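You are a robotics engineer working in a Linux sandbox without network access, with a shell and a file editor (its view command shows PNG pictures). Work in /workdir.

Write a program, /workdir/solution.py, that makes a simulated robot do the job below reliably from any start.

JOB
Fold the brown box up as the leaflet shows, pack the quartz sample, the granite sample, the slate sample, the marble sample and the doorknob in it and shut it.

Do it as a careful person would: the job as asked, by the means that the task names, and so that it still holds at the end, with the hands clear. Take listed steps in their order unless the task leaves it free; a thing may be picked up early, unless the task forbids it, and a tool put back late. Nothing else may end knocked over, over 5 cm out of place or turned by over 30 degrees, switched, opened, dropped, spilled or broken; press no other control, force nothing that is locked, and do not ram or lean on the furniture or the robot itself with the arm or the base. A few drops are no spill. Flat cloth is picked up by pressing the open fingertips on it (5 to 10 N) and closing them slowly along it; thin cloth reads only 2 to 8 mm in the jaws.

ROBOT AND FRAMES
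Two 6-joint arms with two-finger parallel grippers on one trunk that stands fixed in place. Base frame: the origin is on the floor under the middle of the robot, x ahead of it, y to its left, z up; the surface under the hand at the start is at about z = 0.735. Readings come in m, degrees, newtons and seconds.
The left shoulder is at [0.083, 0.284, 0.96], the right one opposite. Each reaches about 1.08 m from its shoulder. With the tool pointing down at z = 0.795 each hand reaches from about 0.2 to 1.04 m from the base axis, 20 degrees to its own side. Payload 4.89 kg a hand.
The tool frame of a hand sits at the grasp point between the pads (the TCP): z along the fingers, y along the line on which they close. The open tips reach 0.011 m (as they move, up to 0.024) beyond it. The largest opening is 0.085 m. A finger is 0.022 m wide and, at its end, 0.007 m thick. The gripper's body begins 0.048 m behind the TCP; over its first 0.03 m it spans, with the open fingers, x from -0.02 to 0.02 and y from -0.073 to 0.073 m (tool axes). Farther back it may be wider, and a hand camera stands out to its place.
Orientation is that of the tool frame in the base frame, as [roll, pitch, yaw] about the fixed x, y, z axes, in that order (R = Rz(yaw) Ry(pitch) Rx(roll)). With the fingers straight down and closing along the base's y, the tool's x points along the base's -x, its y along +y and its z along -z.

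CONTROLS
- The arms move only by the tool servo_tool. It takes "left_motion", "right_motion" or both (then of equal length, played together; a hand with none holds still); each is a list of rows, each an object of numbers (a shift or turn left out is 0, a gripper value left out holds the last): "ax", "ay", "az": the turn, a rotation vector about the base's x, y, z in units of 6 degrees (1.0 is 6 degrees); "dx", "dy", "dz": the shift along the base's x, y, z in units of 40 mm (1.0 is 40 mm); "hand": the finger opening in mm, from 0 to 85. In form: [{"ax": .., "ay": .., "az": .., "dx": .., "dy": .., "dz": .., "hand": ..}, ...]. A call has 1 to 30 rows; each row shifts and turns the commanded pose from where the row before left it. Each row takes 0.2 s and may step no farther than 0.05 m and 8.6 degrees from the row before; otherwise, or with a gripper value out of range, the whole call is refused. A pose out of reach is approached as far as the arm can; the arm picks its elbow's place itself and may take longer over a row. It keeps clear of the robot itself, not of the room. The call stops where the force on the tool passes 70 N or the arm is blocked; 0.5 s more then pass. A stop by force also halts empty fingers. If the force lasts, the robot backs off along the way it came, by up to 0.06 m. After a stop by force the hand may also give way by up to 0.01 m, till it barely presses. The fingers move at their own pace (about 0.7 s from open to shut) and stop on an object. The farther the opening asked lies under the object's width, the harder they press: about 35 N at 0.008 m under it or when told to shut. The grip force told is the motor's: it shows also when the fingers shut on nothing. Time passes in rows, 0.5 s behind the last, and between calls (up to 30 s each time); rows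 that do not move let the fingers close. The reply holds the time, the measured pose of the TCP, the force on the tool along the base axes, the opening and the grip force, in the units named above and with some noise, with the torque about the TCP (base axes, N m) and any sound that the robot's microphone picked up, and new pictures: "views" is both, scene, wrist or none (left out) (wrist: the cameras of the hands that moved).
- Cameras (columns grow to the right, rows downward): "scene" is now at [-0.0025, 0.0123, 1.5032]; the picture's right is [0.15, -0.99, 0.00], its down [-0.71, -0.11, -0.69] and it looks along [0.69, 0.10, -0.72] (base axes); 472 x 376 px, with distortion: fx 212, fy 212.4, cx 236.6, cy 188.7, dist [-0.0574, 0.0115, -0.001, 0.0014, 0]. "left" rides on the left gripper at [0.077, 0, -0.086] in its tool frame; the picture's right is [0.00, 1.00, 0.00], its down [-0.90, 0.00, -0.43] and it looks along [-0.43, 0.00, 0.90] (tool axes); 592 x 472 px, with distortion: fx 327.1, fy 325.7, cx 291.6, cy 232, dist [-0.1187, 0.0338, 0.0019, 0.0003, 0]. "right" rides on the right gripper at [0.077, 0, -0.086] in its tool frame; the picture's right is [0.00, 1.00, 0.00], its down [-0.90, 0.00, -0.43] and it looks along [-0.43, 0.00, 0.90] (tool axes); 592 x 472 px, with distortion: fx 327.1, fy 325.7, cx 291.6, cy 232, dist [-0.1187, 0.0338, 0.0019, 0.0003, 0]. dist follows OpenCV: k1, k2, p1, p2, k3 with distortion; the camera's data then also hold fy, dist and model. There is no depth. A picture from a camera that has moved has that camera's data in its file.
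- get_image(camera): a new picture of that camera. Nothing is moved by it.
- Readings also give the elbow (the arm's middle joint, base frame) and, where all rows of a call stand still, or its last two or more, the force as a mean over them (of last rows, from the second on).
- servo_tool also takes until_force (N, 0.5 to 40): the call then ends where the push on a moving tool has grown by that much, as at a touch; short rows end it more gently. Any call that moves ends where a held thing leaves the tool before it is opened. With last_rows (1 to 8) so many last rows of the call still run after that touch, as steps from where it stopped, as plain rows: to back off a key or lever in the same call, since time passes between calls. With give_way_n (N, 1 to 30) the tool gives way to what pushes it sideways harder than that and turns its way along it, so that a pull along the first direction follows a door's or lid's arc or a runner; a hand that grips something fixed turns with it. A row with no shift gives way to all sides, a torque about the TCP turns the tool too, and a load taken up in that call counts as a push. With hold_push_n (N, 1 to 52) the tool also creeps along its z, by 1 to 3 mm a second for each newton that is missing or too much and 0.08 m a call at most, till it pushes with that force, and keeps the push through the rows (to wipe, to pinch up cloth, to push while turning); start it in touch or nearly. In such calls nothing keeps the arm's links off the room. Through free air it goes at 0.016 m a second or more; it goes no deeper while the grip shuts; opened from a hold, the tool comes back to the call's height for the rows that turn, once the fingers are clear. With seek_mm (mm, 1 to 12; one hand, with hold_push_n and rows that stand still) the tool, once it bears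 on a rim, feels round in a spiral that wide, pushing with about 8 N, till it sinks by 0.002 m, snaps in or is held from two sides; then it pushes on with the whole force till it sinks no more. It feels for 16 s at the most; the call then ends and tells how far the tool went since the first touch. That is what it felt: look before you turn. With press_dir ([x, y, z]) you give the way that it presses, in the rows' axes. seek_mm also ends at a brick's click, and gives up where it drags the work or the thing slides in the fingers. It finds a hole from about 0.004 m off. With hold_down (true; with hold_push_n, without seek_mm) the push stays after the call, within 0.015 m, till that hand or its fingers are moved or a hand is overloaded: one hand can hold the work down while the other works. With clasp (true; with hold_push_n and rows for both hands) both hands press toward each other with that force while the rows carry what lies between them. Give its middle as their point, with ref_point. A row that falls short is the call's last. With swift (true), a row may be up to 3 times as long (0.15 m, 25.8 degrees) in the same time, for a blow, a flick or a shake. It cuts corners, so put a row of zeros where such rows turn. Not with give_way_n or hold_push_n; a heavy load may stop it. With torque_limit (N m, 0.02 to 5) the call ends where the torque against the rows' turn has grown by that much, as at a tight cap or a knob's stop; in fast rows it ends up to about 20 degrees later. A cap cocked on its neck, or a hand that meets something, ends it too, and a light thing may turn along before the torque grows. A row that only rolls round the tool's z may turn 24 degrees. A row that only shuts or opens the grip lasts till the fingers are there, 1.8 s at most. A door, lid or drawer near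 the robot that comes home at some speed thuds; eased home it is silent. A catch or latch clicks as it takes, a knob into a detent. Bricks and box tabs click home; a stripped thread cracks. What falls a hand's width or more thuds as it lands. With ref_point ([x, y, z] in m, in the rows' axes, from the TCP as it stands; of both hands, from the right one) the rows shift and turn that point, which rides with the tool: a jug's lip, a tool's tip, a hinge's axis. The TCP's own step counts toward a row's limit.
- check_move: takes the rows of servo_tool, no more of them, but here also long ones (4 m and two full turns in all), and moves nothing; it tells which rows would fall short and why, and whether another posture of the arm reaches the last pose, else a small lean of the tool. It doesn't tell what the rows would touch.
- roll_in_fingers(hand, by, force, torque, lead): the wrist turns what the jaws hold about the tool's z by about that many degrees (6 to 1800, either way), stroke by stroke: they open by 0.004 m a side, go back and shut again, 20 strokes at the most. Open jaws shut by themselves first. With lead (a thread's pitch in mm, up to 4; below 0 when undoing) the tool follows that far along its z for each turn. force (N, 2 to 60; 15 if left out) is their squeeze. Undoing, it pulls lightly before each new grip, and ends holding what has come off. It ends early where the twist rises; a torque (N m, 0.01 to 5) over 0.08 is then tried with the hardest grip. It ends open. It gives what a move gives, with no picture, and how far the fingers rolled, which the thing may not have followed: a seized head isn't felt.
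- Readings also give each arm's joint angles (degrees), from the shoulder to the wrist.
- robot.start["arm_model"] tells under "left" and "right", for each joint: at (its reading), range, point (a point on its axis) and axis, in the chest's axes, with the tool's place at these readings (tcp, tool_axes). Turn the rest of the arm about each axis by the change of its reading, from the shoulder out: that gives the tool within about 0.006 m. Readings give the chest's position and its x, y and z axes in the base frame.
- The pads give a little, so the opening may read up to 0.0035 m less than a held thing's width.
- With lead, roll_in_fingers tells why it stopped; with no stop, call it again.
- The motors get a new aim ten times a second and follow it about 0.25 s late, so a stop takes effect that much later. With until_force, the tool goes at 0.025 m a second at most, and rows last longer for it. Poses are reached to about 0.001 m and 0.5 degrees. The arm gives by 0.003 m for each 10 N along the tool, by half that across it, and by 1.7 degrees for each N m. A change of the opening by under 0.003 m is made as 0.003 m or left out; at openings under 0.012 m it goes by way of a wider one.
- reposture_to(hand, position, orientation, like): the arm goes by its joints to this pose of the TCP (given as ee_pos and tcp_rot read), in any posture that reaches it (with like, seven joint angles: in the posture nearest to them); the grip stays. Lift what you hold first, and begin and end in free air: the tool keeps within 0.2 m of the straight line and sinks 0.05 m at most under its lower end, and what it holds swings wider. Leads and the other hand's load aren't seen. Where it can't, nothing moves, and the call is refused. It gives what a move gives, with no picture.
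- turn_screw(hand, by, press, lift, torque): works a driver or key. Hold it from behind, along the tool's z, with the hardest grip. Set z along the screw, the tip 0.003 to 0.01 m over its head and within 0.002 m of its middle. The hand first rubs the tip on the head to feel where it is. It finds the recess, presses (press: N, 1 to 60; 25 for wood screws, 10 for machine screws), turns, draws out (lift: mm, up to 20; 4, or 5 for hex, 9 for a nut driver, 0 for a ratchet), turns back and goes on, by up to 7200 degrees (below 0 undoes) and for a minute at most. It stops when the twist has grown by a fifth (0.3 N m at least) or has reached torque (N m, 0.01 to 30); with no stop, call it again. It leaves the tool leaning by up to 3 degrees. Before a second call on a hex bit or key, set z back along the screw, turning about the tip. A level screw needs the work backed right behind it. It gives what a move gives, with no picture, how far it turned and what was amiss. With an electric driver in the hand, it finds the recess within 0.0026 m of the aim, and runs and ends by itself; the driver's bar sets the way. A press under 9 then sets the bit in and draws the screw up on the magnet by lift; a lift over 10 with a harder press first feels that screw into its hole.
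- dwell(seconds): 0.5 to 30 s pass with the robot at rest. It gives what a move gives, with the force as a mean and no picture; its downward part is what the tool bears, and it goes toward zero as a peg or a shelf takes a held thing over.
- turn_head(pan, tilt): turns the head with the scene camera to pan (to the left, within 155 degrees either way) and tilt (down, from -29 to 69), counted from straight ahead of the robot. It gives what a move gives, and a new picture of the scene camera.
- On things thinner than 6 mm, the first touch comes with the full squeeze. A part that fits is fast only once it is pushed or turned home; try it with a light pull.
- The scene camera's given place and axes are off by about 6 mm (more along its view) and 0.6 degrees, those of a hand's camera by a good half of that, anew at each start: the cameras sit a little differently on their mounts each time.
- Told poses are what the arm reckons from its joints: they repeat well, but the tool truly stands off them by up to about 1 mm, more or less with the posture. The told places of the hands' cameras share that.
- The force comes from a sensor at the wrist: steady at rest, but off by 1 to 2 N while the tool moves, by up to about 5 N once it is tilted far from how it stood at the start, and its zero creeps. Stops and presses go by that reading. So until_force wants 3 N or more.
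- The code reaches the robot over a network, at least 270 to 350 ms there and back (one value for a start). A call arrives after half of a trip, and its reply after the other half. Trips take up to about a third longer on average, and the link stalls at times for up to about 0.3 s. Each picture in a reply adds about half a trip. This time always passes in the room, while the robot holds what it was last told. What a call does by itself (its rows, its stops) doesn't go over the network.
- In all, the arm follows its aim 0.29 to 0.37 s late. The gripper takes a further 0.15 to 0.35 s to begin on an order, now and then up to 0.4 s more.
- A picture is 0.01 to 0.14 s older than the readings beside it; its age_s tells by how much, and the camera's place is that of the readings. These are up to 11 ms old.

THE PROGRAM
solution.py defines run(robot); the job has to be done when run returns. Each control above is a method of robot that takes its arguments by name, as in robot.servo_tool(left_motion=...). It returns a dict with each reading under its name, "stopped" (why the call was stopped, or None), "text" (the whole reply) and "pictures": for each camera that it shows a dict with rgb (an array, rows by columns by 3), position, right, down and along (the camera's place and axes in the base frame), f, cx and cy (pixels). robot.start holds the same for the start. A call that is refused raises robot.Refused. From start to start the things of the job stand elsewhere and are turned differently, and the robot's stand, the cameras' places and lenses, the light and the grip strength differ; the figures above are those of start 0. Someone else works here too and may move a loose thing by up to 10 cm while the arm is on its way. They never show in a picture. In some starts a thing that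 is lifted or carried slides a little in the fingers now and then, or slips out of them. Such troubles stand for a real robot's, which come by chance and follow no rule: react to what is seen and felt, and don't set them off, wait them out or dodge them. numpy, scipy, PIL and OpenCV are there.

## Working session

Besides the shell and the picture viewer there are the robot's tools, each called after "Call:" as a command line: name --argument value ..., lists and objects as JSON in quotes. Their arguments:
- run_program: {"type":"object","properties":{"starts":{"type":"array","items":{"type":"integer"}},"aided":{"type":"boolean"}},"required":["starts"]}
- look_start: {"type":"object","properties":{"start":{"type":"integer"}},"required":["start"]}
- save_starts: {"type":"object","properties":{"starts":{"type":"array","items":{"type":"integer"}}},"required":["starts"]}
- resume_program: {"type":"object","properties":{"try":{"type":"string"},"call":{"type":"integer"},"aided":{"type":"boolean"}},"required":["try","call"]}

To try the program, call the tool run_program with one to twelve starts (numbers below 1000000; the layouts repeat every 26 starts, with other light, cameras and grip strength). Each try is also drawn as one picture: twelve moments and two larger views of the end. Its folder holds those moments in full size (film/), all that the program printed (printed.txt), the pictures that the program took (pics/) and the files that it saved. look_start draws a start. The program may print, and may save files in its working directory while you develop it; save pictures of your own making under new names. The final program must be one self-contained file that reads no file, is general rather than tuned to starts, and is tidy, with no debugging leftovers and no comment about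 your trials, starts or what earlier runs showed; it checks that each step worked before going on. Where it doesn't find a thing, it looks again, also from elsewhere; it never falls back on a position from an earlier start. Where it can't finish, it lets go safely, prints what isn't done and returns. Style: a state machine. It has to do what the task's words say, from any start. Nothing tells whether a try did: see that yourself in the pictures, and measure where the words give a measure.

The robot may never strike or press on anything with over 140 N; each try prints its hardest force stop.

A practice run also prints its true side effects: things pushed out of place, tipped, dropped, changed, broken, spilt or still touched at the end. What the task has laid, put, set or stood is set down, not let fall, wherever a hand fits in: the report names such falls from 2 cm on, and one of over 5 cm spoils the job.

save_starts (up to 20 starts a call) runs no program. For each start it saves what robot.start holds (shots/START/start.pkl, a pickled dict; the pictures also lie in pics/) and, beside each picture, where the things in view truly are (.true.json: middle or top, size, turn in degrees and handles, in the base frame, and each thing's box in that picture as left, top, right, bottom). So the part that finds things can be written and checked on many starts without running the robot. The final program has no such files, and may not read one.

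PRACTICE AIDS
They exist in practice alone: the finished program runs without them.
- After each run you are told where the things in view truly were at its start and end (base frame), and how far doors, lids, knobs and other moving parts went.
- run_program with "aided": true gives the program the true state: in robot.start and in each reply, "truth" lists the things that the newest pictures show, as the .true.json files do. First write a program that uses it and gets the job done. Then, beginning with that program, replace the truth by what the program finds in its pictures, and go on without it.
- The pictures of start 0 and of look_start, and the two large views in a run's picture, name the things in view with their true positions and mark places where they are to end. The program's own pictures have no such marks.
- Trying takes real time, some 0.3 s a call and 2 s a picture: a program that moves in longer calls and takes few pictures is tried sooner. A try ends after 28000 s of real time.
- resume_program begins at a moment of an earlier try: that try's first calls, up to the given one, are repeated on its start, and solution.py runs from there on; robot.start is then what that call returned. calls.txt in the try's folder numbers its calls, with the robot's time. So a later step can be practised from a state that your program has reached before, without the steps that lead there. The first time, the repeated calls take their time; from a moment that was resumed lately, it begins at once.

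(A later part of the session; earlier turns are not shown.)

```bash
cd /workdir; cat dev/src/e_job.py
```

```text
# ------------------------------------------------------------------ the job

SIDES = ('near side', 'far side')
FRONT_EARS = ('near front ear', 'far front ear')
BACK_EARS = ('near back ear', 'far back ear')
WINGS = ('near wing', 'far wing')
LID = ('lid', 'flap') + WINGS
SET_SHARE = 0.55            # the share of a bend that the card keeps
EAR_BENT_BACK = -28         # bending a side over bends its ears back against the end walls
OVERHANG_X = 46.0           # the base's middle lies this far from the table's edge while the box is folded
PLACES = dict(zip(THINGS, ((-33, -37), (33, -37), (-33, 15), (33, 15), (0, 55))))
LOWEST_V = -19              # with a full grip the hand gets no nearer to the front wall
SHALLOW = 17                # with the fingertips this high the gripper's body clears the walls
SQUEEZE = 12                # an opening well under the width of any thing
Grip = namedtuple('Grip', 'solid pose width hang')

FRONT_LOCKED = {'front wall': 90, 'wall top': 81, 'inner wall': 98, **dict.fromkeys(SIDES + FRONT_EARS, 90)}
FRONT_SPRUNG = [{'front wall': 52, 'wall top': top, 'inner wall': inner, **dict.fromkeys(SIDES + FRONT_EARS, 87)}
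                for top, inner in ((45, 55), (45, 20), (15, 5))]
LID_SHUT = {'back wall': 88, 'lid': 92, 'flap': 87}
LID_SPRUNG = {'back wall': 53, 'lid': 45, 'flap': 66}

OVER_BLANK = Pose(vec(18, 60, 250), leaning(back=1), 85)
OVER_FRONT = Pose(vec(15, -100, 185), leaning(12))
OVER_BACK = Pose(vec(15, 125, 185), leaning(-12))
OVER_LID = Pose(vec(10, 285, 185), leaning(-15))
OVER_TRAY = Pose(vec(15, -30, 185), leaning(8))
LEFT_ASIDE = Pose(vec(0, 370, 150), DOWN)


def gripping(kind, yaw):
    """Tool axes for gripping a thing. The knob lies farthest away, so for it the wrist leans more."""
    return leaning(back=18 if kind == 'knob' else 10, yaw=yaw)


class Job:
    """The state machine. A state attempts one step, looks at what came of it and returns the next state's name."""

    STEPS = {
        'survey': 'find the box and the things to pack',
        'free_blank': 'get the flat box free of the cloth',
        'place_blank': 'slide the flat box to the edge of the table',
        'calibrate': 'measure the flat box closely',
        'fold_far_side': 'fold the far side up',
        'fold_near_side': 'fold the near side up',
        'fold_front_ears': 'fold the front ears in',
        'square_sides': 'square the sides',
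        'raise_front': 'raise the front wall',
        'roll_front': 'roll the inner wall in',
        'lock_front': 'lock the inner wall',
        'shift_box': 'slide the box over to the things',
        'fold_back_ears': 'fold the back ears in',
        'raise_back': 'raise the back wall',
        'hold_lid': 'lay the lid back',
        'fold_wings': 'fold the wings in',
        'fold_flap': 'fold the flap in',
        'free_lid': 'let go of the lid',
        'pack': 'pack the samples and the doorknob',
        'swing_lid': 'swing the lid over',
        'shut_lid': 'shut the lid',
        'slide_back': 'slide the box back from the edge',
    }
    MOST_VISITS = {'free_blank': 10, 'place_blank': 16, 'fold_front_ears': 7, 'fold_back_ears': 7, 'fold_wings': 7,
                   'pack': 18}

    def __init__(self, robot):
        self.hands, self.eyes = Hands(robot), Eyes()
        self.angles = self.eyes.angles
        self.troubles = (Setback, robot.Refused)
        self.state, self.visits = 'survey', Counter()
        self.holder = self.goal_y = self.fallen = self.free_spot = None
        self.things, self.bent_to = {}, {}
        self.snags, self.snag_depths, self.vain_pulls = [], {}, 0

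    def run(self):
        try:
            while self.state != 'done':
                self.visits[self.state] += 1
                if self.visits[self.state] > self.MOST_VISITS.get(self.state, 5):
                    raise Setback('it does not come right')
                self.state = getattr(self, self.state)()
            print('The box is folded, packed and shut.')
        except self.troubles as trouble:
            self.give_up(trouble)

    @contextmanager
    def attempt(self):
        """Moves that may go wrong: the hands then back off, and the state goes on to look."""
        try:
            yield
        except self.troubles as trouble:
            print(f'Trouble while trying to {self.STEPS[self.state]}: {trouble}')
            self.back_off()

    def back_off(self):
        """Lifts each hand that is not holding the work down clear of it."""
        for hand in HANDS:
            if hand != self.holder:
                try:
                    if self.hands.grips(hand):
                        self.release(hand)
                    self.hands.rise(hand, 110)
                except self.troubles as trouble:
                    print(f'Could not lift the {hand} hand: {trouble}')

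    def release(self, hand):
        """Sets down what the hand grips, right where it is, and opens."""
        self.hands.go(hand, at_height(self.hands.pose(hand), 3), step=3, touch=4)
        self.hands.grip(hand, min(85, round(self.hands.opening(hand)) + 10))

    def give_up(self, trouble):
        self.holder = None
        self.back_off()
        steps = list(self.STEPS)
        print(f'Could not {self.STEPS[self.state]}: {trouble}.')
        print('Not done: ' + '; '.join(self.STEPS[step] for step in steps[steps.index(self.state):]) + '.')

    # ---- looking, holding and sliding

    def view(self, hand, pose=None):
        if pose:
            with self.attempt():
                self.hands.settle(hand, pose)
        return View(hand, self.hands.picture(hand), self.hands.opening(hand), self.eyes.mounts[hand])

    def over_table(self, x, y, height, lean):
        """The open hand over a spot that is given in the base frame."""
        frame = self.hands.frame
        return Pose(frame.from_base(vec(x, y, TABLE_Z + height)), frame.axes.T @ leaning(back=lean), 85)

    def look(self, hand, pose, *names, panels=PANELS, cases=({},)):
        """Measures the box's place and the named panels' angles, from elsewhere if need be."""
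        aside = 50 if hand == 'left' else -50
        for shift, least_fit in (((0, 0, 0), 0.15), ((0, 0, 70), 0.13), ((-30, aside, 40), 0.11), ((0, 0, 20), 0.08)):
            view = self.view(hand, shifted(pose, *shift))
            if self.eyes.track(view, names, panels, cases, least_fit):
                self.hands.frame = self.eyes.frame
                return view
        raise Setback('the box is not to be seen')

    def bears(self, hand):
        return self.holder == hand and self.hands.force(hand)[2] > 15

    def hold(self, hand, pose, newtons=35):
        if not self.bears(hand):
            self.let_go()
            self.hands.go(hand, at_height(pose, 95), pose)
            self.hands.hold_down(hand, newtons)
            self.holder = hand

    def hold_base(self):
        self.hold('left', Pose(vec(10, 40, 8), leaning(-35)))

    def let_go(self, height=75):
        if self.holder:
            hand, self.holder = self.holder, None
            self.hands.rise(hand, height)

    @property
    def goal(self):
        return Frame(self.eyes.edge + OVERHANG_X, self.goal_y, 0)

    def is_placed(self, slack=1.0):
        """Whether the box lies square to the table's edge and overhangs it by as much as it should."""
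        return np.all(np.abs(np.subtract(self.eyes.frame, self.goal)) < slack * vec(7, 15, 2.5))

    def drag_box(self, right_v, goal):
        """Both hands press on the box and slide it to the goal."""
        hands = self.hands
        left, right = Pose(vec(10, 205, 7), leaning(-8, 8)), Pose(vec(10, right_v, 7), leaning(20, 18))
        self.let_go(90)
        hands.move(left=[at_height(left, 90), left], right=[at_height(right, 90), right])
        hands.drag(goal, left=left, right=right)
        self.eyes.frame = goal
        hands.rise('left', 75)
        hands.rise('right', 75)

    def next_bend(self, name, first, wanted, most):
        """How far to bend a panel: as far as first, and on later tries by what it has fallen short."""
        if name in self.bent_to and self.angles[name] > 0.7 * wanted:
            first = self.bent_to[name] + max(0, wanted - self.angles[name]) / SET_SHARE
        self.bent_to[name] = min(first, most)
        return self.bent_to[name]

    def fold_off_table(self, name, crease, top, seconds, lean, bite):
        """Bends a panel over with the left hand, peeling it off the table first if it still lies there."""
        length, rest = reach_of(name), self.angles[name]
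        if rest < 15 and not any(peel(self.hands, crease, length, push=push) for push in (15, 19)):
            raise Setback(f'the {name} slips off the fingertip')
        start = max(np.degrees(np.arcsin((bite + 4) / length)), min(rest - 15, 60))
        bend_over(self.hands, crease, length, start, top, seconds, lean, bite)
        self.angles[name] = SET_SHARE * top

    # ---- getting ready

    def survey(self):
        """Finds the flat box, the table's edge and the things."""
        for spot in (None, (700, 220), (620, 120), (800, 300)):
            view = self.view('left', spot and self.over_table(*spot, 330, lean=3))
            if self.eyes.find_blank(view) and self.eyes.find_edge(view):
                break
        else:
            raise Setback('no flat box is to be seen on a table')
        self.hands.frame = self.eyes.frame
        self.find_things(list(THINGS), self.eyes.frame.y - 290)
        self.goal_y = max(thing.frame.y for thing in self.things.values()) + 250
        return 'place_blank'

    def find_things(self, names, y):
        """Looks over the table about this y, from one place after another, until the named things are sure."""
        found = []
        for dx, dy, height, lean in ((0, 0, 250, 8), (-20, 60, 210, 4), (60, -40, 200, 14), (0, 110, 250, 8),
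                                     (0, -110, 250, 8), (-70, 0, 250, 0)):
            view = self.view('right', self.over_table(self.eyes.edge + 130 + dx, y + dy, height, lean))
            found = distinct(found + self.eyes.things(view))
            self.things = named(found, names)
            if sum(thing.fit > SURE_FIT for thing in self.things.values()) == len(names):
                return
        if not self.things:
            raise Setback('nothing is to be seen of the ' + ', the '.join(names))

    def place_blank(self):
        """Drags the flat box square to the table's edge, so that its near panels can be reached from below."""
        hands, eyes = self.hands, self.eyes
        self.let_go()
        hands.go('right', self.over_table(eyes.edge + 60, self.goal_y - 330, 200, lean=8))
        view = self.view('left', OVER_BLANK)
        if not eyes.find_blank(view):
            return 'survey'
        eyes.find_edge(view)
        hands.frame, self.snags = eyes.frame, eyes.cloth_on_blank(view)
        if self.snags:
            return 'free_blank'
        if self.is_placed():
            return 'calibrate'
        with self.attempt():
            self.drag_box(-105, self.goal)
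        return 'place_blank'

    def free_blank(self):
        """A short drag leaves loose cloth behind. Cloth that lies far in, or has stayed as far in, is caught."""
        hands = self.hands
        caught = [snag for snag in self.snags if snag.depth > self.snag_depths.get(snag.end, 22) - 10]
        self.snag_depths.update({snag.end: snag.depth for snag in caught[:1] or self.snags})
        if self.vain_pulls == 3:
            raise Setback('the cloth is stuck in the card, and would be dragged along')
        with self.attempt():
            if caught:
                hands.go('left', at_height(at_cloth(hands, caught[0].handle, 62), 130))
                self.hold('right', Pose(vec(-25, -8, 9), leaning(back=36, yaw=65)), newtons=45)
                self.vain_pulls += not draw_off(hands, caught[0])
            else:
                self.drag_box(-105, Frame(*hands.frame.to_base(-28 * X)[:2], hands.frame.yaw))
        return 'place_blank'

    def calibrate(self):
        """Views of the flat box with each hand turned two ways tell how the cameras sit and where the box is."""
        views = [self.view('left', OVER_BLANK), self.view('left', Pose(vec(0, 70, 220), leaning(yaw=-90)))]
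        self.hands.go('left', Pose(vec(90, 200, 170), leaning(yaw=-90), 40))
        views += [self.view('right', Pose(vec(0, -70, 220), leaning(back=5, yaw=90))),
                  self.view('right', Pose(vec(5, -60, 205), leaning(14, 6)))]
        if not self.eyes.calibrate(views, self.eyes.frame):
            return 'place_blank'
        self.eyes.find_edge(views[0])
        self.hands.frame = self.eyes.frame
        return 'fold_far_side'

    # ---- folding, in the leaflet's order

    def fold_far_side(self):
        with self.attempt():
            self.hold('right', Pose(vec(-18, -30, 8), leaning(40)))
            top = self.next_bend('far side', 165, 88, 174)
            self.fold_off_table('far side', crease_of('far side').moved(30 * Y), top, 8, lean=10, bite=12)
            self.angles.update({'far front ear': EAR_BENT_BACK, 'far back ear': EAR_BENT_BACK})
        self.look('left', Pose(vec(30, 90, 185), leaning(yaw=-90), 24), 'far side')
        return 'fold_near_side' if self.angles['far side'] > 83 else 'fold_far_side'

    def fold_near_side(self):
        with self.attempt():
            if not self.is_placed(4):
                self.drag_box(0, self.goal)
            else:
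                if self.holder == 'right':
                    self.let_go()
                self.hands.go('right', Pose(vec(-130, -90, 110), leaning(back=40, yaw=20)))
                self.hold_base()
                top = self.next_bend('near side', 164, 88, 174)
                bend_near_side(self.hands, min(self.angles['near side'] - 22, 60), top, 8)
                self.angles.update({'near side': 89, 'near front ear': EAR_BENT_BACK, 'near back ear': EAR_BENT_BACK})
        self.look('right', OVER_FRONT, *SIDES, *FRONT_EARS)
        return 'fold_front_ears' if self.angles['near side'] > 83 else 'fold_near_side'

    def fold_ear(self, name, first, wanted):
        start = min(self.angles[name] - 17, 55 if self.angles[name] > 50 else EAR_BENT_BACK - 17)
        top = self.next_bend(name, first, wanted, 175)
        bend_ear(self.hands, name, start, top, 3 * (top == 175))
        self.angles[name] = wanted

    def fold_front_ears(self):
        """Folds one ear for each visit. A side that leans inward would drive its ear into the base."""
        with self.attempt():
            self.hold_base()
            ear = next(name for name in FRONT_EARS if self.angles[name] < 74)
            if self.angles[PANELS[ear].parent] > 91.5:
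                nudge_side(self.hands, PANELS[ear].parent, 72)
            self.fold_ear(ear, 160, 83)
        self.look('right', OVER_FRONT, *SIDES, *FRONT_EARS)
        return 'square_sides' if min(self.angles[name] for name in FRONT_EARS) >= 74 else 'fold_front_ears'

    def square_sides(self):
< truncated lines 313-316 >
...elf.hold_base()
            for name in reversed(SIDES):
                if self.angles[name] < 88:
                    nudge_side(self.hands, name, 90 + 7 * tries)
        self.look('right', OVER_FRONT, *SIDES, *FRONT_EARS)
        return 'raise_front' if min(self.angles[name] for name in SIDES) > 87.5 - 1.5 * tries else 'square_sides'

    def raise_front(self):
        with self.attempt():
            if not self.is_placed(3) or self.hands.frame.to_base(LIFT_SPOT)[0] > self.eyes.edge - 5:
                self.drag_box(0, self.goal)
            else:
                self.hold_base()
                raise_front_wall(self.hands, 85)
                self.angles.update({'front wall': 41, 'wall top': 3, 'inner wall': 1})
        self.look('right', OVER_FRONT, *SIDES, *FRONT_EARS, 'front wall')
        return 'roll_front' if self.angles['front wall'] > 34 else 'raise_front'

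    def roll_front(self):
        self.hands.clicks = 0
        with self.attempt():
            self.hold_base()
            roll_front_wall(self.hands)
            pinch_front_wall(self.hands)
            self.let_go()
            press_tabs_home(self.hands)
        return self.check_front()

    def lock_front(self):
        """Presses along the top of a wall that stands, but whose tabs have not both been heard to go home."""
        with self.attempt():
            self.hold_base()
            for u in (ROLL_U, 40, -40):
                if self.hands.clicks < TABS:
                    press_front_wall(self.hands, u, 1 + 3 * self.visits['lock_front'])
        return self.check_front()

    def check_front(self):
        self.look('right', OVER_FRONT, cases=[FRONT_LOCKED] + FRONT_SPRUNG)
        if self.angles['front wall'] < 90:
            return 'roll_front'
        return 'shift_box' if self.hands.clicks >= TABS or self.visits['lock_front'] > 1 else 'lock_front'

    def shift_box(self):
        """Draws the box toward the things by its front wall, so that the right hand can reach the lid."""
        hands = self.hands
        if self.visits['shift_box'] == 1:
            self.find_things(list(THINGS), self.goal_y - 284)
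            self.goal_y = min(self.goal_y, max(thing.frame.y for thing in self.things.values()) + 155)
        pinch = Pose(vec(ROLL_U, WALL_V, 15), DOWN, 30)
        with self.attempt():
            self.let_go(100)
            hands.go('right', at_height(pinch, 80), at_height(pinch, 60))
            if not hands.go('right', pinch, touch=8):
                raise Setback('the fingers came down on something')
            hands.go('right', pinch._replace(opening=0), rest=6)
            hands.frame = self.eyes.frame = self.goal
            hands.go('right', pinch._replace(opening=0), step=12, rest=2)
            hands.go('right', pinch, rest=5)
            hands.rise('right', 90)
        self.look('left', OVER_BACK, *BACK_EARS)
        return 'fold_back_ears' if self.is_placed(1.5) else 'shift_box'

    def hold_tray(self):
        self.hold('right', Pose(vec(0, 5, 8), leaning(22)))

    def fold_back_ears(self):
        """Folds one ear for each visit."""
        with self.attempt():
            for ear in [name for name in BACK_EARS if self.angles[name] < 84][:1]:
                self.hold_tray()
                self.fold_ear(ear, 174, 92)
        self.look('left', OVER_BACK, *BACK_EARS)
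        if not self.is_placed(3):
            return 'shift_box'
        return 'raise_back' if min(self.angles[name] for name in BACK_EARS) >= 84 else 'fold_back_ears'

    def raise_back(self):
        with self.attempt():
            self.hold_tray()
            raise_back_wall(self.hands, 97)
            self.hands.rise('left', 150)
            self.angles['back wall'] = 34
        self.look('left', shifted(OVER_LID, v=30, z=50), 'back wall')
        return 'hold_lid' if self.angles['back wall'] > 22 else 'raise_back'

    def hold_lid(self):
        """The right hand presses the lid down on the table; the light tray rocks up behind it."""
        hands, axes = self.hands, leaning(35, 10)
        with self.attempt():
            self.let_go(110)
            hands.move(left=[LEFT_ASIDE], right=[Pose(vec(0, 120, 190), axes)])
            hands.go('right', Pose(vec(0, 175, 140), axes))
            hands.go('right', Pose(vec(0, 190, 60), axes), Pose(vec(0, 190, 10), axes), step=15)
            hands.hold_down('right')
            self.holder = 'right'
        if not self.bears('right'):
            self.look('right', OVER_TRAY, 'back wall')
            return 'hold_lid'
        self.angles['back wall'] = 0
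        return self.check_lid()

    def check_lid(self, *names):
        """Looks at the lid that the right hand holds down and tells what it still needs."""
        if not self.bears('right'):
            self.holder = None
            self.back_off()
            self.look('right', OVER_TRAY, 'back wall')
            return 'hold_lid'
        self.hands.rise('left', 110)
        self.look('left', OVER_LID, *names, panels=LID)
        if min(self.angles[name] for name in WINGS) < 88:
            return 'fold_wings'
        return 'fold_flap' if self.angles['flap'] < 56 else 'free_lid'

    def fold_wings(self):
        """Folds one wing for each visit."""
        hands = self.hands
        name = next(name for name in WINGS if self.angles[name] < 88)
        crease, seconds = crease_of(name), 5 if name in self.bent_to else 2
        with self.attempt():
            hands.go('left', Pose(vec(0, 260, 110) + 110 * crease.out, leaning(yaw=-90), 40))
            if name == 'near wing':
                start = np.clip(self.angles[name] - 15, 0, 50)
                bend_over(hands, crease, reach_of(name), start, 178, seconds, lean=22, opening=40, pinch=4)
            else:
                self.fold_off_table(name, crease, 178, seconds, lean=12, bite=10)
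            self.angles[name], self.bent_to[name] = 98, 178
        return self.check_lid(name)

    def fold_flap(self):
        """The flap is left short of square: pressing on the inner wall, it is what keeps the lid shut."""
        with self.attempt():
            self.fold_off_table('flap', crease_of('flap'), self.next_bend('flap', 130, 66, 150), 0, lean=12, bite=10)
        return self.check_lid('flap')

    def free_lid(self):
        hands, pose = self.hands, self.hands.pose('right')
        with self.attempt():
            hands.go('left', LEFT_ASIDE)
            self.holder = None
            hands.settle('right', shifted(pose, v=-10, z=50), shifted(pose, v=-60, z=130), step=20)
        self.angles['back wall'] = 30
        return 'pack'

    # ---- packing

    def pack(self):
        """Looks into the box and fills the first free place. What has fallen is picked up and set down anew."""
        inside = self.eyes.contents(self.look('right', OVER_TRAY, 'back wall'))
        filled = [name for name in THINGS if name != self.fallen and any(self.lies_at(thing, name) for thing in inside)]
        all_in = sorted(thing.solid.kind for thing in inside) == sorted(kind for kind, _ in THINGS.values())
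        if len(filled) == len(THINGS) or all_in and not self.fallen:
            return 'swing_lid'
        name, self.fallen = self.fallen or next(name for name in THINGS if name not in filled), None
        alike = [other for other in THINGS if THINGS[other][0] == THINGS[name][0] and other not in filled]
        strays = [thing for thing in inside
                  if thing.solid.kind == THINGS[name][0] and not any(self.lies_at(thing, other) for other in filled)]
        just_seen = bool(strays) or name not in self.things
        if not strays and just_seen:
            self.find_things(alike, self.eyes.frame.y - 190)
        thing = strays[0] if strays else self.things.pop(name if name in self.things else next(iter(self.things)))
        with self.attempt():
            others = [other for other in inside + list(self.things.values()) if apart(other, thing.frame) > 20]
            if not self.put(self.pick(thing, others, just_seen), *PLACES[name]):
                self.fallen = name
                self.eyes.falls.append(self.hands.tcp('right')[0][:2])
        return 'pack'

    def spot_of(self, thing):
        """A thing's u, v and yaw."""
        frame = self.eyes.frame
        return *frame.from_base(vec(*thing.frame[:2], 0))[:2], wrapped(thing.frame.yaw - frame.yaw, 180)

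    def lies_at(self, thing, name):
        solid, (u, v, yaw) = thing.solid, self.spot_of(thing)
        square = solid.kind == 'knob' or abs(yaw) < 15
        low = thing.floor + solid.top[:, 2].max() < WALL_TOP - 10
        near = np.all(np.abs(vec(u, v) - PLACES[name]) < (9, 9 + (FLAT[1] - solid.width) / 2))
        return solid.kind == THINGS[name][0] and square and low and near

    def grips_for(self, thing):
        """Ways to grip a thing, the best first: across it or along it, deep or shallow, wide or tight."""
        solid, (u, v, yaw) = thing.solid, self.spot_of(thing)
        deep, yaw = thing.floor + solid.middle - 4, 0 if solid.length == solid.width else yaw
        for turn, off, z, room in product((0, 90), (0, 7, -7), (deep, max(deep, SHALLOW)), (18, 8)):
            axes, width = gripping(solid.kind, wrapped(yaw + turn, 180)), solid.length if turn else solid.width
            tip = vec(u, v, z) + (7 * axes[:, 2] + off * axes[:, 0]) * (1, 1, 0)
            yield Grip(solid, Pose(tip, axes, width + room), width, z - thing.floor - solid.foot[:, 2].min())

    def has_room(self, pose, others):
        """Whether the fingers are clear of the box's walls and of the other things."""
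        hull = finger_hull(pose)
        blocked = (hull[:, 2] < WALL_TOP - 1) & (np.abs(np.abs(hull[:, :2]).max(axis=1) - 78) < 5)
        for other in others:
            within = other.frame.from_base(self.eyes.frame.to_base(hull - other.floor * Z))
            blocked |= np.all(np.abs(within) < np.abs(other.solid.top).max(axis=0), axis=1)
        return not blocked.any()

    def pick(self, thing, others, just_seen):
        """Looks at a thing closely and grips it; returns the grip."""
        hands, pose = self.hands, next(self.grips_for(thing)).pose
        view = self.view('right', pose._replace(tip=pose.tip - 105 * pose.axes[:, 2]))
        thing = self.eyes.closer(view, thing) or just_seen and thing.fit > 0.2 and thing
        if not thing:
            raise Setback('the thing is no longer where it was')
        grip = next((grip for grip in self.grips_for(thing) if self.has_room(grip.pose, others)), None)
        if grip is None:
            raise Setback('there is no room for the fingers')
        hands.go('right', at_height(grip.pose, 80), shifted(grip.pose, z=28))
        if not hands.go('right', grip.pose, touch=6) and hands.pose('right').tip[2] > grip.pose.tip[2] + 5:
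            raise Setback('the fingers came down on something')
        width = round(hands.grip('right', SQUEEZE))
        if not hands.grips('right'):
            hands.grip('right', grip.pose.opening)
            raise Setback('the thing is not in the grip')
        self.free_spot = self.free_spot or thing
        return grip._replace(width=max(width, thing.solid.width))

    def set_down(self, pose, lowest, opening):
        """Lowers the held thing until it touches, and opens."""
        self.hands.go('right', at_height(pose, lowest), step=3, touch=4)
        self.hands.go('right', self.hands.pose('right')._replace(opening=opening), rest=4)

    def put(self, grip, u, v):
        """Carries the held thing to its place; returns whether it got there.

        A sample that is gripped by its ends does not fit in. It is set down on the board, to be gripped anew.
        """
        hands, start, high = self.hands, self.hands.pose('right'), WALL_TOP + 9 + grip.hang
        by_its_ends = grip.width > FLAT[0] - 8
        if by_its_ends:
            goal = start._replace(tip=vec(*self.spot_of(self.free_spot)[:2], BOARD + grip.hang))
        else:
            axes = gripping(grip.solid.kind, 90 * (grip.solid.kind == 'knob'))
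            tip = vec(u, max(v, LOWEST_V), CARD + grip.hang) + 7 * axes[:, 2] * (1, 1, 0)
            goal = Pose(tip, axes, start.opening)
        path = [at_height(start, high), at_height(goal, high)]
        if start.tip[1] < -135 and not by_its_ends:
            over_wall = [goal._replace(tip=vec(15, v, z)) for v, z in ((-135, high), (-60, high), (-48, high - 10))]
            path = [at_height(start, high - 24), *over_wall, at_height(goal, high - 12)]
        hands.go('right', *path, shifted(goal, z=25), step=25, carrying=True)
        if not hands.grips('right'):
            print('The thing has slipped out of the fingers.')
            hands.rise('right', 85)
            return False
        self.set_down(goal, goal.tip[2] - 6, grip.width + 8)
        if v < LOWEST_V and not by_its_ends:
            hands.go('right', at_height(hands.pose('right'), SHALLOW), rest=1)
            hands.grip('right', SQUEEZE)
            lifted = shifted(hands.pose('right'), z=3)
            moved = shifted(lifted, v=v - LOWEST_V)
            hands.go('right', lifted, moved, step=6)
            self.set_down(moved, SHALLOW - 5, grip.width + 6)
        hands.go('right', at_height(hands.pose('right'), 85), step=20)
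        return not by_its_ends

    # ---- shutting

    def swing_lid(self):
        aside = Pose(vec(15, -170, 200), leaning(25))
        with self.attempt():
            self.hands.go('right', aside)
            swing_lid_over(self.hands, self.angles['back wall'])
            self.angles.update({'back wall': 51, 'lid': 34})
        self.look('right', aside, 'back wall', 'lid')
        return 'shut_lid' if self.angles['back wall'] + self.angles['lid'] > 65 else 'swing_lid'

    def lid_is_shut(self):
        self.look('right', OVER_TRAY, 'lid', cases=(LID_SHUT, LID_SPRUNG))
        return self.angles['back wall'] + self.angles['lid'] > 175

    def shut_lid(self):
        with self.attempt():
            tuck_lid(self.hands, self.angles['lid'])
            press_lid(self.hands)
        self.hands.go('left', Pose(vec(0, 260, 170), leaning(-15), 70))
        return 'slide_back' if self.lid_is_shut() else 'shut_lid'

    def slide_back(self):
        """Pushes the shut box by its near side until it stands wholly on the table."""
        hands = self.hands
        push = Pose(vec(-78 - FINGER_HALF_WIDTH, 0, 16), leaning(back=15), 85)
        travel = self.eyes.edge + 90 - hands.frame.x
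        with self.attempt():
            hands.go('right', shifted(push, u=-20, z=70), shifted(push, u=-20))
            hands.go('right', shifted(push, u=travel), step=8)
            hands.go('right', shifted(push, u=travel - 20), shifted(push, u=travel - 20, z=70))
            hands.frame = self.eyes.frame = hands.frame._replace(x=hands.frame.x + travel)
        if not self.lid_is_shut():
            return 'shut_lid'
        return 'done' if hands.frame.x > self.eyes.edge + 77 else 'slide_back'


def run(robot):
    Job(robot).run()
```

```bash
cd /workdir; cat dev/src/d_moves.py
```

```text
# ------------------------------------------------------------------ ways to free the card

def at_cloth(hands, tip, opening=0):
    """The left hand beyond the box, its wrist leaning away from the other arm and as far back as its reach needs."""
    return Pose(tip, leaning(back=np.interp(hands.frame.to_base(tip)[0], (960, 1110), (16, 38)), yaw=-10), opening)


def draw_off(hands, snag):
    """The left hand pinches cloth that is caught on the flat box and draws it off; returns whether it came.

    Cloth that is caught in the wing's crease does not come out across it, but slides along it to its end.
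    """
    def pull(*corners, most):
        """Whether the cloth has followed the hand through the corners without pulling back harder than most."""
        tip, force, slack = hands.pose('left').tip, 0, 0
        for corner in corners:
            while (way := np.linalg.norm(corner - tip)) > 1:
                tip = tip + (corner - tip) * min(1, (15 if force < 0.4 * most else 8) / way)
                hands.go('left', at_cloth(hands, tip), step=5, rest=1)
                force = np.linalg.norm((hands.force('left') - unloaded)[:2])
                slack = slack + 1 if force < 3 else 0
                if force > most or slack > 1 and np.linalg.norm(tip - snag.handle) > 55:
                    return force < most
        return force < 10

    above = at_cloth(hands, snag.handle, 62)
    hands.go('left', at_height(above, 60), rest=2)
    unloaded = hands.force('left')
    hands.go('left', at_height(above, 3), touch=5)
    hands.gather('left')
    if snag.end < 0:
        free = pull(snag.handle + vec(80, 20, 22), most=14)
    else:
        free = (snag.tip[0] > 78 and pull(snag.handle + vec(65, 20, 17), most=11)
                or pull(vec(100, snag.handle[1] + 20, 15), vec(145, max(snag.handle[1] + 100, 385), 17), most=20))
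    hands.go('left', at_cloth(hands, snag.handle + vec(free * (snag.depth + 10), 10, 20)), step=10)
    hands.grip('left', 60)
    hands.go('left', at_height(hands.pose('left'), 110), step=15)
    return free


# ------------------------------------------------------------------ ways to bend card

def astride(crease, lean):
    """Tool axes with the jaws across a crease and the wrist leaning outward, and the side of the outer finger."""
    side = np.sign(crease.out @ (X + Y))
    return leaning(right=-side * lean, yaw=-90 if abs(crease.out @ X) > 0.5 else 0), side


def peel(hands, crease, length, lift=38, push=13):
    """Starts a panel that lies flat on the table: a left fingertip presses on its cut edge and carries it up."""
    axes, side = astride(crease, 7)

    def pose(angle, radius, z):
        return finger_at(crease.back(angle, radius) + z * Z, axes, 40, side)

    hands.go('left', pose(0, length + 7, 70), pose(0, length + 7, 5), rest=3)
    unloaded = hands.force('left')
    z, radius = -0.7, length - 4
    hands.go('left', pose(0, length + 6, z), step=3.5, rest=3)
    z += np.clip(0.3 * ((hands.force('left') - unloaded)[2] - 1.5), -0.5, 2)
    for _ in range(3):
        hands.go('left', pose(0, radius, z), step=3.5, rest=3)
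        missing = push - (hands.force('left') - unloaded) @ crease.out
        if missing < 2:
            break
        radius -= min(4, GIVE * missing)
    hands.go('left', *[pose(angle, radius, z) for angle in np.linspace(0, lift, 7)[1:]], step=5, rest=2)
    carried = (hands.force('left') - unloaded) @ crease.out > 4
    hands.go('left', pose(0, length + 7, length * sin(lift)), step=15)
    return carried


def bend_over(hands, crease, length, start, top, seconds, lean, bite=10, opening=24, pinch=0):
    """The left hand's outer finger takes a panel by its edge and bends it over."""
    axes, side = astride(crease, lean)

    def pose(angle, clear=0):
        if angle < 90 - lean:
            point = crease.back(angle, length + clear - np.interp(angle, [20, 50], [pinch, 0])) + bite * axes[:, 2]
        else:
            point = crease.back(angle, length - bite)
        return finger_at(point, axes, opening, side)

    outside = pose(start, clear=9 + pinch)
    hands.go('left', at_height(outside, max(hands.pose('left').tip[2], 30)), rest=3)
    hands.go('left', outside, step=20)
    hands.go('left', *map(pose, np.linspace(start, top, 17)), step=10, rest=2)
    hands.wait(seconds)
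    away = finger_at(crease.point + length * crease.out + (length + 25) * Z, axes, opening, side)
    hands.go('left', *map(pose, np.linspace(top, min(top - 65, 70), 6)), away, step=20)


def bend_near_side(hands, start, top, seconds):
    """The shut right hand comes up under the side that overhangs the table and bends it over."""
    crease = crease_of('near side').moved(-40 * Y)

    def pose(angle):
        axes = leaning(back=np.interp(angle, [90, 160], [48, 20]), yaw=np.interp(angle, [60, 140], [20, 0]))
        return Pose(crease.back(angle, 36) + FINGER_HALF_WIDTH * axes[:, 0], axes)

    hands.go('right', shifted(pose(start), u=-22, z=90), shifted(pose(start), u=-22))
    hands.go('right', *map(pose, np.linspace(start, top, 17)), step=12, rest=2)
    hands.wait(seconds)
    hands.go('right', *map(pose, np.linspace(top, 75, 5)[1:]), shifted(pose(75), u=-10, z=50), step=20)


def pushing(crease, angle, radius, axes, length, span):
    """The pose at which the shut fingers just touch a panel's outer face; span is its extent in z or v."""
    direction, normal = crease.direction(angle), crease.normal(angle)
    along = np.abs(np.cross(crease.out, crease.up))
    hull = SHUT_FINGERS @ axes.T
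    outward, sideways = radius + hull @ direction, hull @ along
    behind = (outward > 0) & (outward < length) & (sideways > span[0]) & (sideways < span[1])
    return Pose(crease.back(angle, radius) - (hull @ normal)[behind].max() * normal, axes)


def sweep(hands, hand, pose, start, top, leave, seconds=0, step=12):
    """Comes down outside a standing panel, pushes it round to top and leaves upward from the angle leave."""
    hands.go(hand, at_height(pose(start), 85), at_height(pose(start), 60))
    if not hands.go(hand, pose(start), touch=8):
        raise Setback('the fingers came down on something')
    hands.go(hand, *map(pose, np.linspace(start, top, int((top - start) / 13) + 2)[1:]), step=step, rest=3)
    hands.wait(seconds)
    back = np.linspace(top, leave, int((top - leave) / 22) + 2)[1:]
    hands.go(hand, *map(pose, back), at_height(pose(leave), 85), step=20)


def bend_ear(hands, name, start, top, seconds=0):
    """Folds an ear in from its standing side."""
    hand, axes, radius = ('right', leaning(30, 15), 38) if 'front' in name else ('left', leaning(-30), 34)
    crease = crease_of(name, {PANELS[name].parent: 90}).moved(24 * Z)
    sweep(hands, hand, lambda angle: pushing(crease, angle, radius, axes, 57, (-21, 22)), start, top, 60, seconds)


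def nudge_side(hands, name, top):
    """Pushes a standing side to the angle top: inward from outside or, for less than 90, outward from inside."""
    crease = crease_of(name).moved(-50 * Y)
    if top < 90:
        crease, top = crease._replace(out=-crease.out), 180 - top
    sweep(hands, 'right', lambda angle: pushing(crease, angle, 36, leaning(30, 15), 48, (-40, 40)),
          65, top, 70, step=6)


LIFT_SPOT = vec(-60, -166.6, 0)


def raise_front_wall(hands, top):
    """The shut right hand lifts the front wall by a spot of the inner wall that overhangs the table."""
    crease, axes = crease_of('front wall').moved(LIFT_SPOT[0] * X), leaning(back=50)
    radius = (LIFT_SPOT - crease.point) @ crease.out

    def pose(angle):
        point = crease.back(angle, radius) - FINGER_HALF_THICKNESS * sin(max(angle, 0)) * crease.normal(angle)
        return Pose(point + FINGER_HALF_WIDTH * axes[:, 0], axes)

    hands.go('right', shifted(pose(-11), u=-35, z=100), shifted(pose(-11), u=-35))
    hands.go('right', *map(pose, np.linspace(-11, top, 12)), step=16, rest=2)
    out = shifted(pose(0.4 * top), u=-35)
    hands.go('right', *map(pose, np.linspace(top, 0.4 * top, 5)[1:]), out, shifted(out, z=50), step=20)


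ROLL_U = -15.0
WALL_V = -78.3              # the middle of the doubled front wall
TABS = 2                    # each clicks as it drops into its slot


def roll_front_wall(hands):
    """One right finger stands the front wall up and the other one rolls the inner wall down."""
    def behind(wall, top, lean):
        crease = crease_of('wall top', {'front wall': wall}).moved(ROLL_U * X)
        clear = max(0, FINGER_HALF_THICKNESS * sin(wall + top + lean))
        return finger_at(crease.back(top, 33) - clear * crease.normal(top), leaning(lean), 46, 1)

    def astride_wall(lean, z, opening):
        return finger_at(vec(ROLL_U, -83.1, z), leaning(lean), opening, -1)

    start = behind(30, 8, 28)
    hands.go('right', shifted(start, v=-25, z=80), shifted(start, v=-25), behind(36, 10, 30))
    hands.go('right', behind(55, 12, 40), behind(72, 18, 50), behind(85, 28, 55), astride_wall(55, 36, 46), step=12)
    for lean, z, opening in ((45, 30, 46), (35, 25, 46), (22, 22, 46), (10, 22, 36), (0, 5, 36), (0, 5, 24)):
        hands.go('right', astride_wall(lean, z, opening), step=5, turn=4, rest=2)
        if hands.force('right')[2] > 25:
            raise Setback('the inner wall does not roll')


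def pinch_front_wall(hands):
    """Pinches the inner wall to the front wall. Its tabs may wedge on the base; a little lift frees them."""
    pinch = Pose(vec(ROLL_U, WALL_V + 1, 5), DOWN)
    for _ in range(4):
        hands.go('right', pinch, step=2, rest=6)
        if hands.opening('right') > 11:
            hands.go('right', shifted(pinch, z=5), step=2, rest=3)
        if hands.opening('right') < 11:
            return
        hands.go('right', shifted(pinch, v=6)._replace(opening=24), step=3, rest=3)
    raise Setback('the inner wall does not close up')


def press_tabs_home(hands):
    """The left hand presses on the wall's top while the right one eases its pinch and pinches again."""
    pinch = hands.pose('right')
    above = Pose(vec(48, pinch.tip[1] - 1, 62), leaning(-35, yaw=-35))
    hands.go('left', shifted(above, v=60, z=25), above, rest=2)
    hands.go('left', at_height(above, WALL_TOP - 4), step=3, rest=2)
    for _ in range(4):
        hands.go('right', pinch._replace(opening=14), rest=6)
        if hands.clicks >= TABS:
            break
        hands.go('right', pinch, rest=6)
    hands.go('left', above, shifted(above, v=100, z=40))
    hands.go('right', pinch._replace(opening=30), rest=5)
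    hands.rise('right', 70)


def press_front_wall(hands, u, depth):
    """Presses on the wall's top to send its tabs home."""
    above = Pose(vec(u, WALL_V, 62), DOWN)
    hands.go('right', at_height(above, 70), above, rest=3)
    hands.go('right', at_height(above, WALL_TOP - depth), step=3, rest=3)
    hands.rise('right', 75)


def under_lid(wall, lid, u, radius):
    """The shut left hand behind the lid's end, for these angles of back wall and lid."""
    lean, bite = 50, 15
    axes, crease = leaning(-lean), crease_of('lid', {'back wall': wall}).moved(u * X)
    edge = crease.back(lid, radius)
    tip = edge + bite * (axes[:, 2] if wall + lid < 90 - lean else -crease.direction(lid))
    return Pose(tip + FINGER_HALF_THICKNESS * np.clip((180 - wall - lid - lean) / 15, -1, 1) * axes[:, 1], axes)


def raise_back_wall(hands, top):
    """Swings back wall and lid up by the wing that overhangs the table, and lets them sink back."""
    def pose(wall):
        return under_lid(wall, 0, -92, 141.7)

    hands.go('left', shifted(pose(-2), v=30, z=90), shifted(pose(-2), v=25))
    hands.go('left', *map(pose, np.linspace(-2, top, 13)), step=18, rest=2)
    hands.go('left', *map(pose, (80, 65, 50, 35, 25)), shifted(pose(25), v=70), step=30)


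def over_corner(lid, radius=56, back=0):
    """The open left hand with one finger behind the back wall and the other on the lid."""
    opening = 70
    point = crease_of('lid', {'back wall': 90}).back(lid, radius)
    axes = leaning(-np.degrees(np.arccos((83.1 - point[1]) / opening)))
    return finger_at(point - back * axes[:, 2], axes, opening, -1)


def swing_lid_over(hands, wall):
    """Stands the back wall up and creases the lid, so that both stay leaning over the box."""
    start = max(8, wall - 19)
    low = under_lid(start, 0, 0, 153.1)
    hands.go('left', shifted(low, v=40, z=90), shifted(low, v=30))
    hands.go('left', *[under_lid(angle, 0, 0, 153.1) for angle in np.linspace(start, 90, 9)],
             *[under_lid(90, angle, 0, 153.1) for angle in (10, 20, 30, 40, 50, 60, 68)], step=18, rest=2)
    hands.go('left', *[under_lid(90, angle, 0, 153.1) for angle in (55, 40, 25, 10)], over_corner(40, back=90),
             step=25)


def tuck_lid(hands, lid):
    """The left hand brings the lid down while the right one pushes its flap in past the front wall.

    The finger on the lid leads: the one behind the back wall would push the box along if it came first.
    """
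    def at_flap(v, z):
        return Pose(vec(0, v, z) - FINGER_HALF_THICKNESS * leaning(15)[:, 1], leaning(15))

    lead = np.clip(lid + 20, 50, 66)
    hands.move(left=[over_corner(40, back=90)], right=[at_flap(-150, 120)])
    hands.move(left=[over_corner(lead - 12, back=55), over_corner(lead, back=25), over_corner(66, back=8),
                     over_corner(66)],
               right=[at_flap(-135, 110), at_flap(-125, 85), at_flap(-125, 85), at_flap(-110, 80)], step=10, rest=2)
    hands.go('right', at_flap(-88, 79), at_flap(-75, 69), at_flap(-60, 62), step=5, rest=2)
    for angle, radius, v, z in ((74, 56, -61, 58), (80, 58, -66, 57), (85, 60, -69, 57)):
        hands.move(left=[over_corner(angle, radius)], right=[at_flap(v, z)], step=4, turn=2, rest=2)
    hands.go('right', at_flap(-95, 58), at_flap(-110, 100), step=10)
    hands.go('left', over_corner(91, 62), step=4, turn=2, rest=2)
    hands.go('left', over_corner(91, 62, back=80), step=10)


def press_lid(hands):
    above = Pose(vec(0, -55, 100), leaning(20))
    hands.go('right', above, at_height(above, 62))
    hands.go('right', at_height(above, WALL_TOP - 1), step=3, rest=2)
    hands.go('right', above, step=10)
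```

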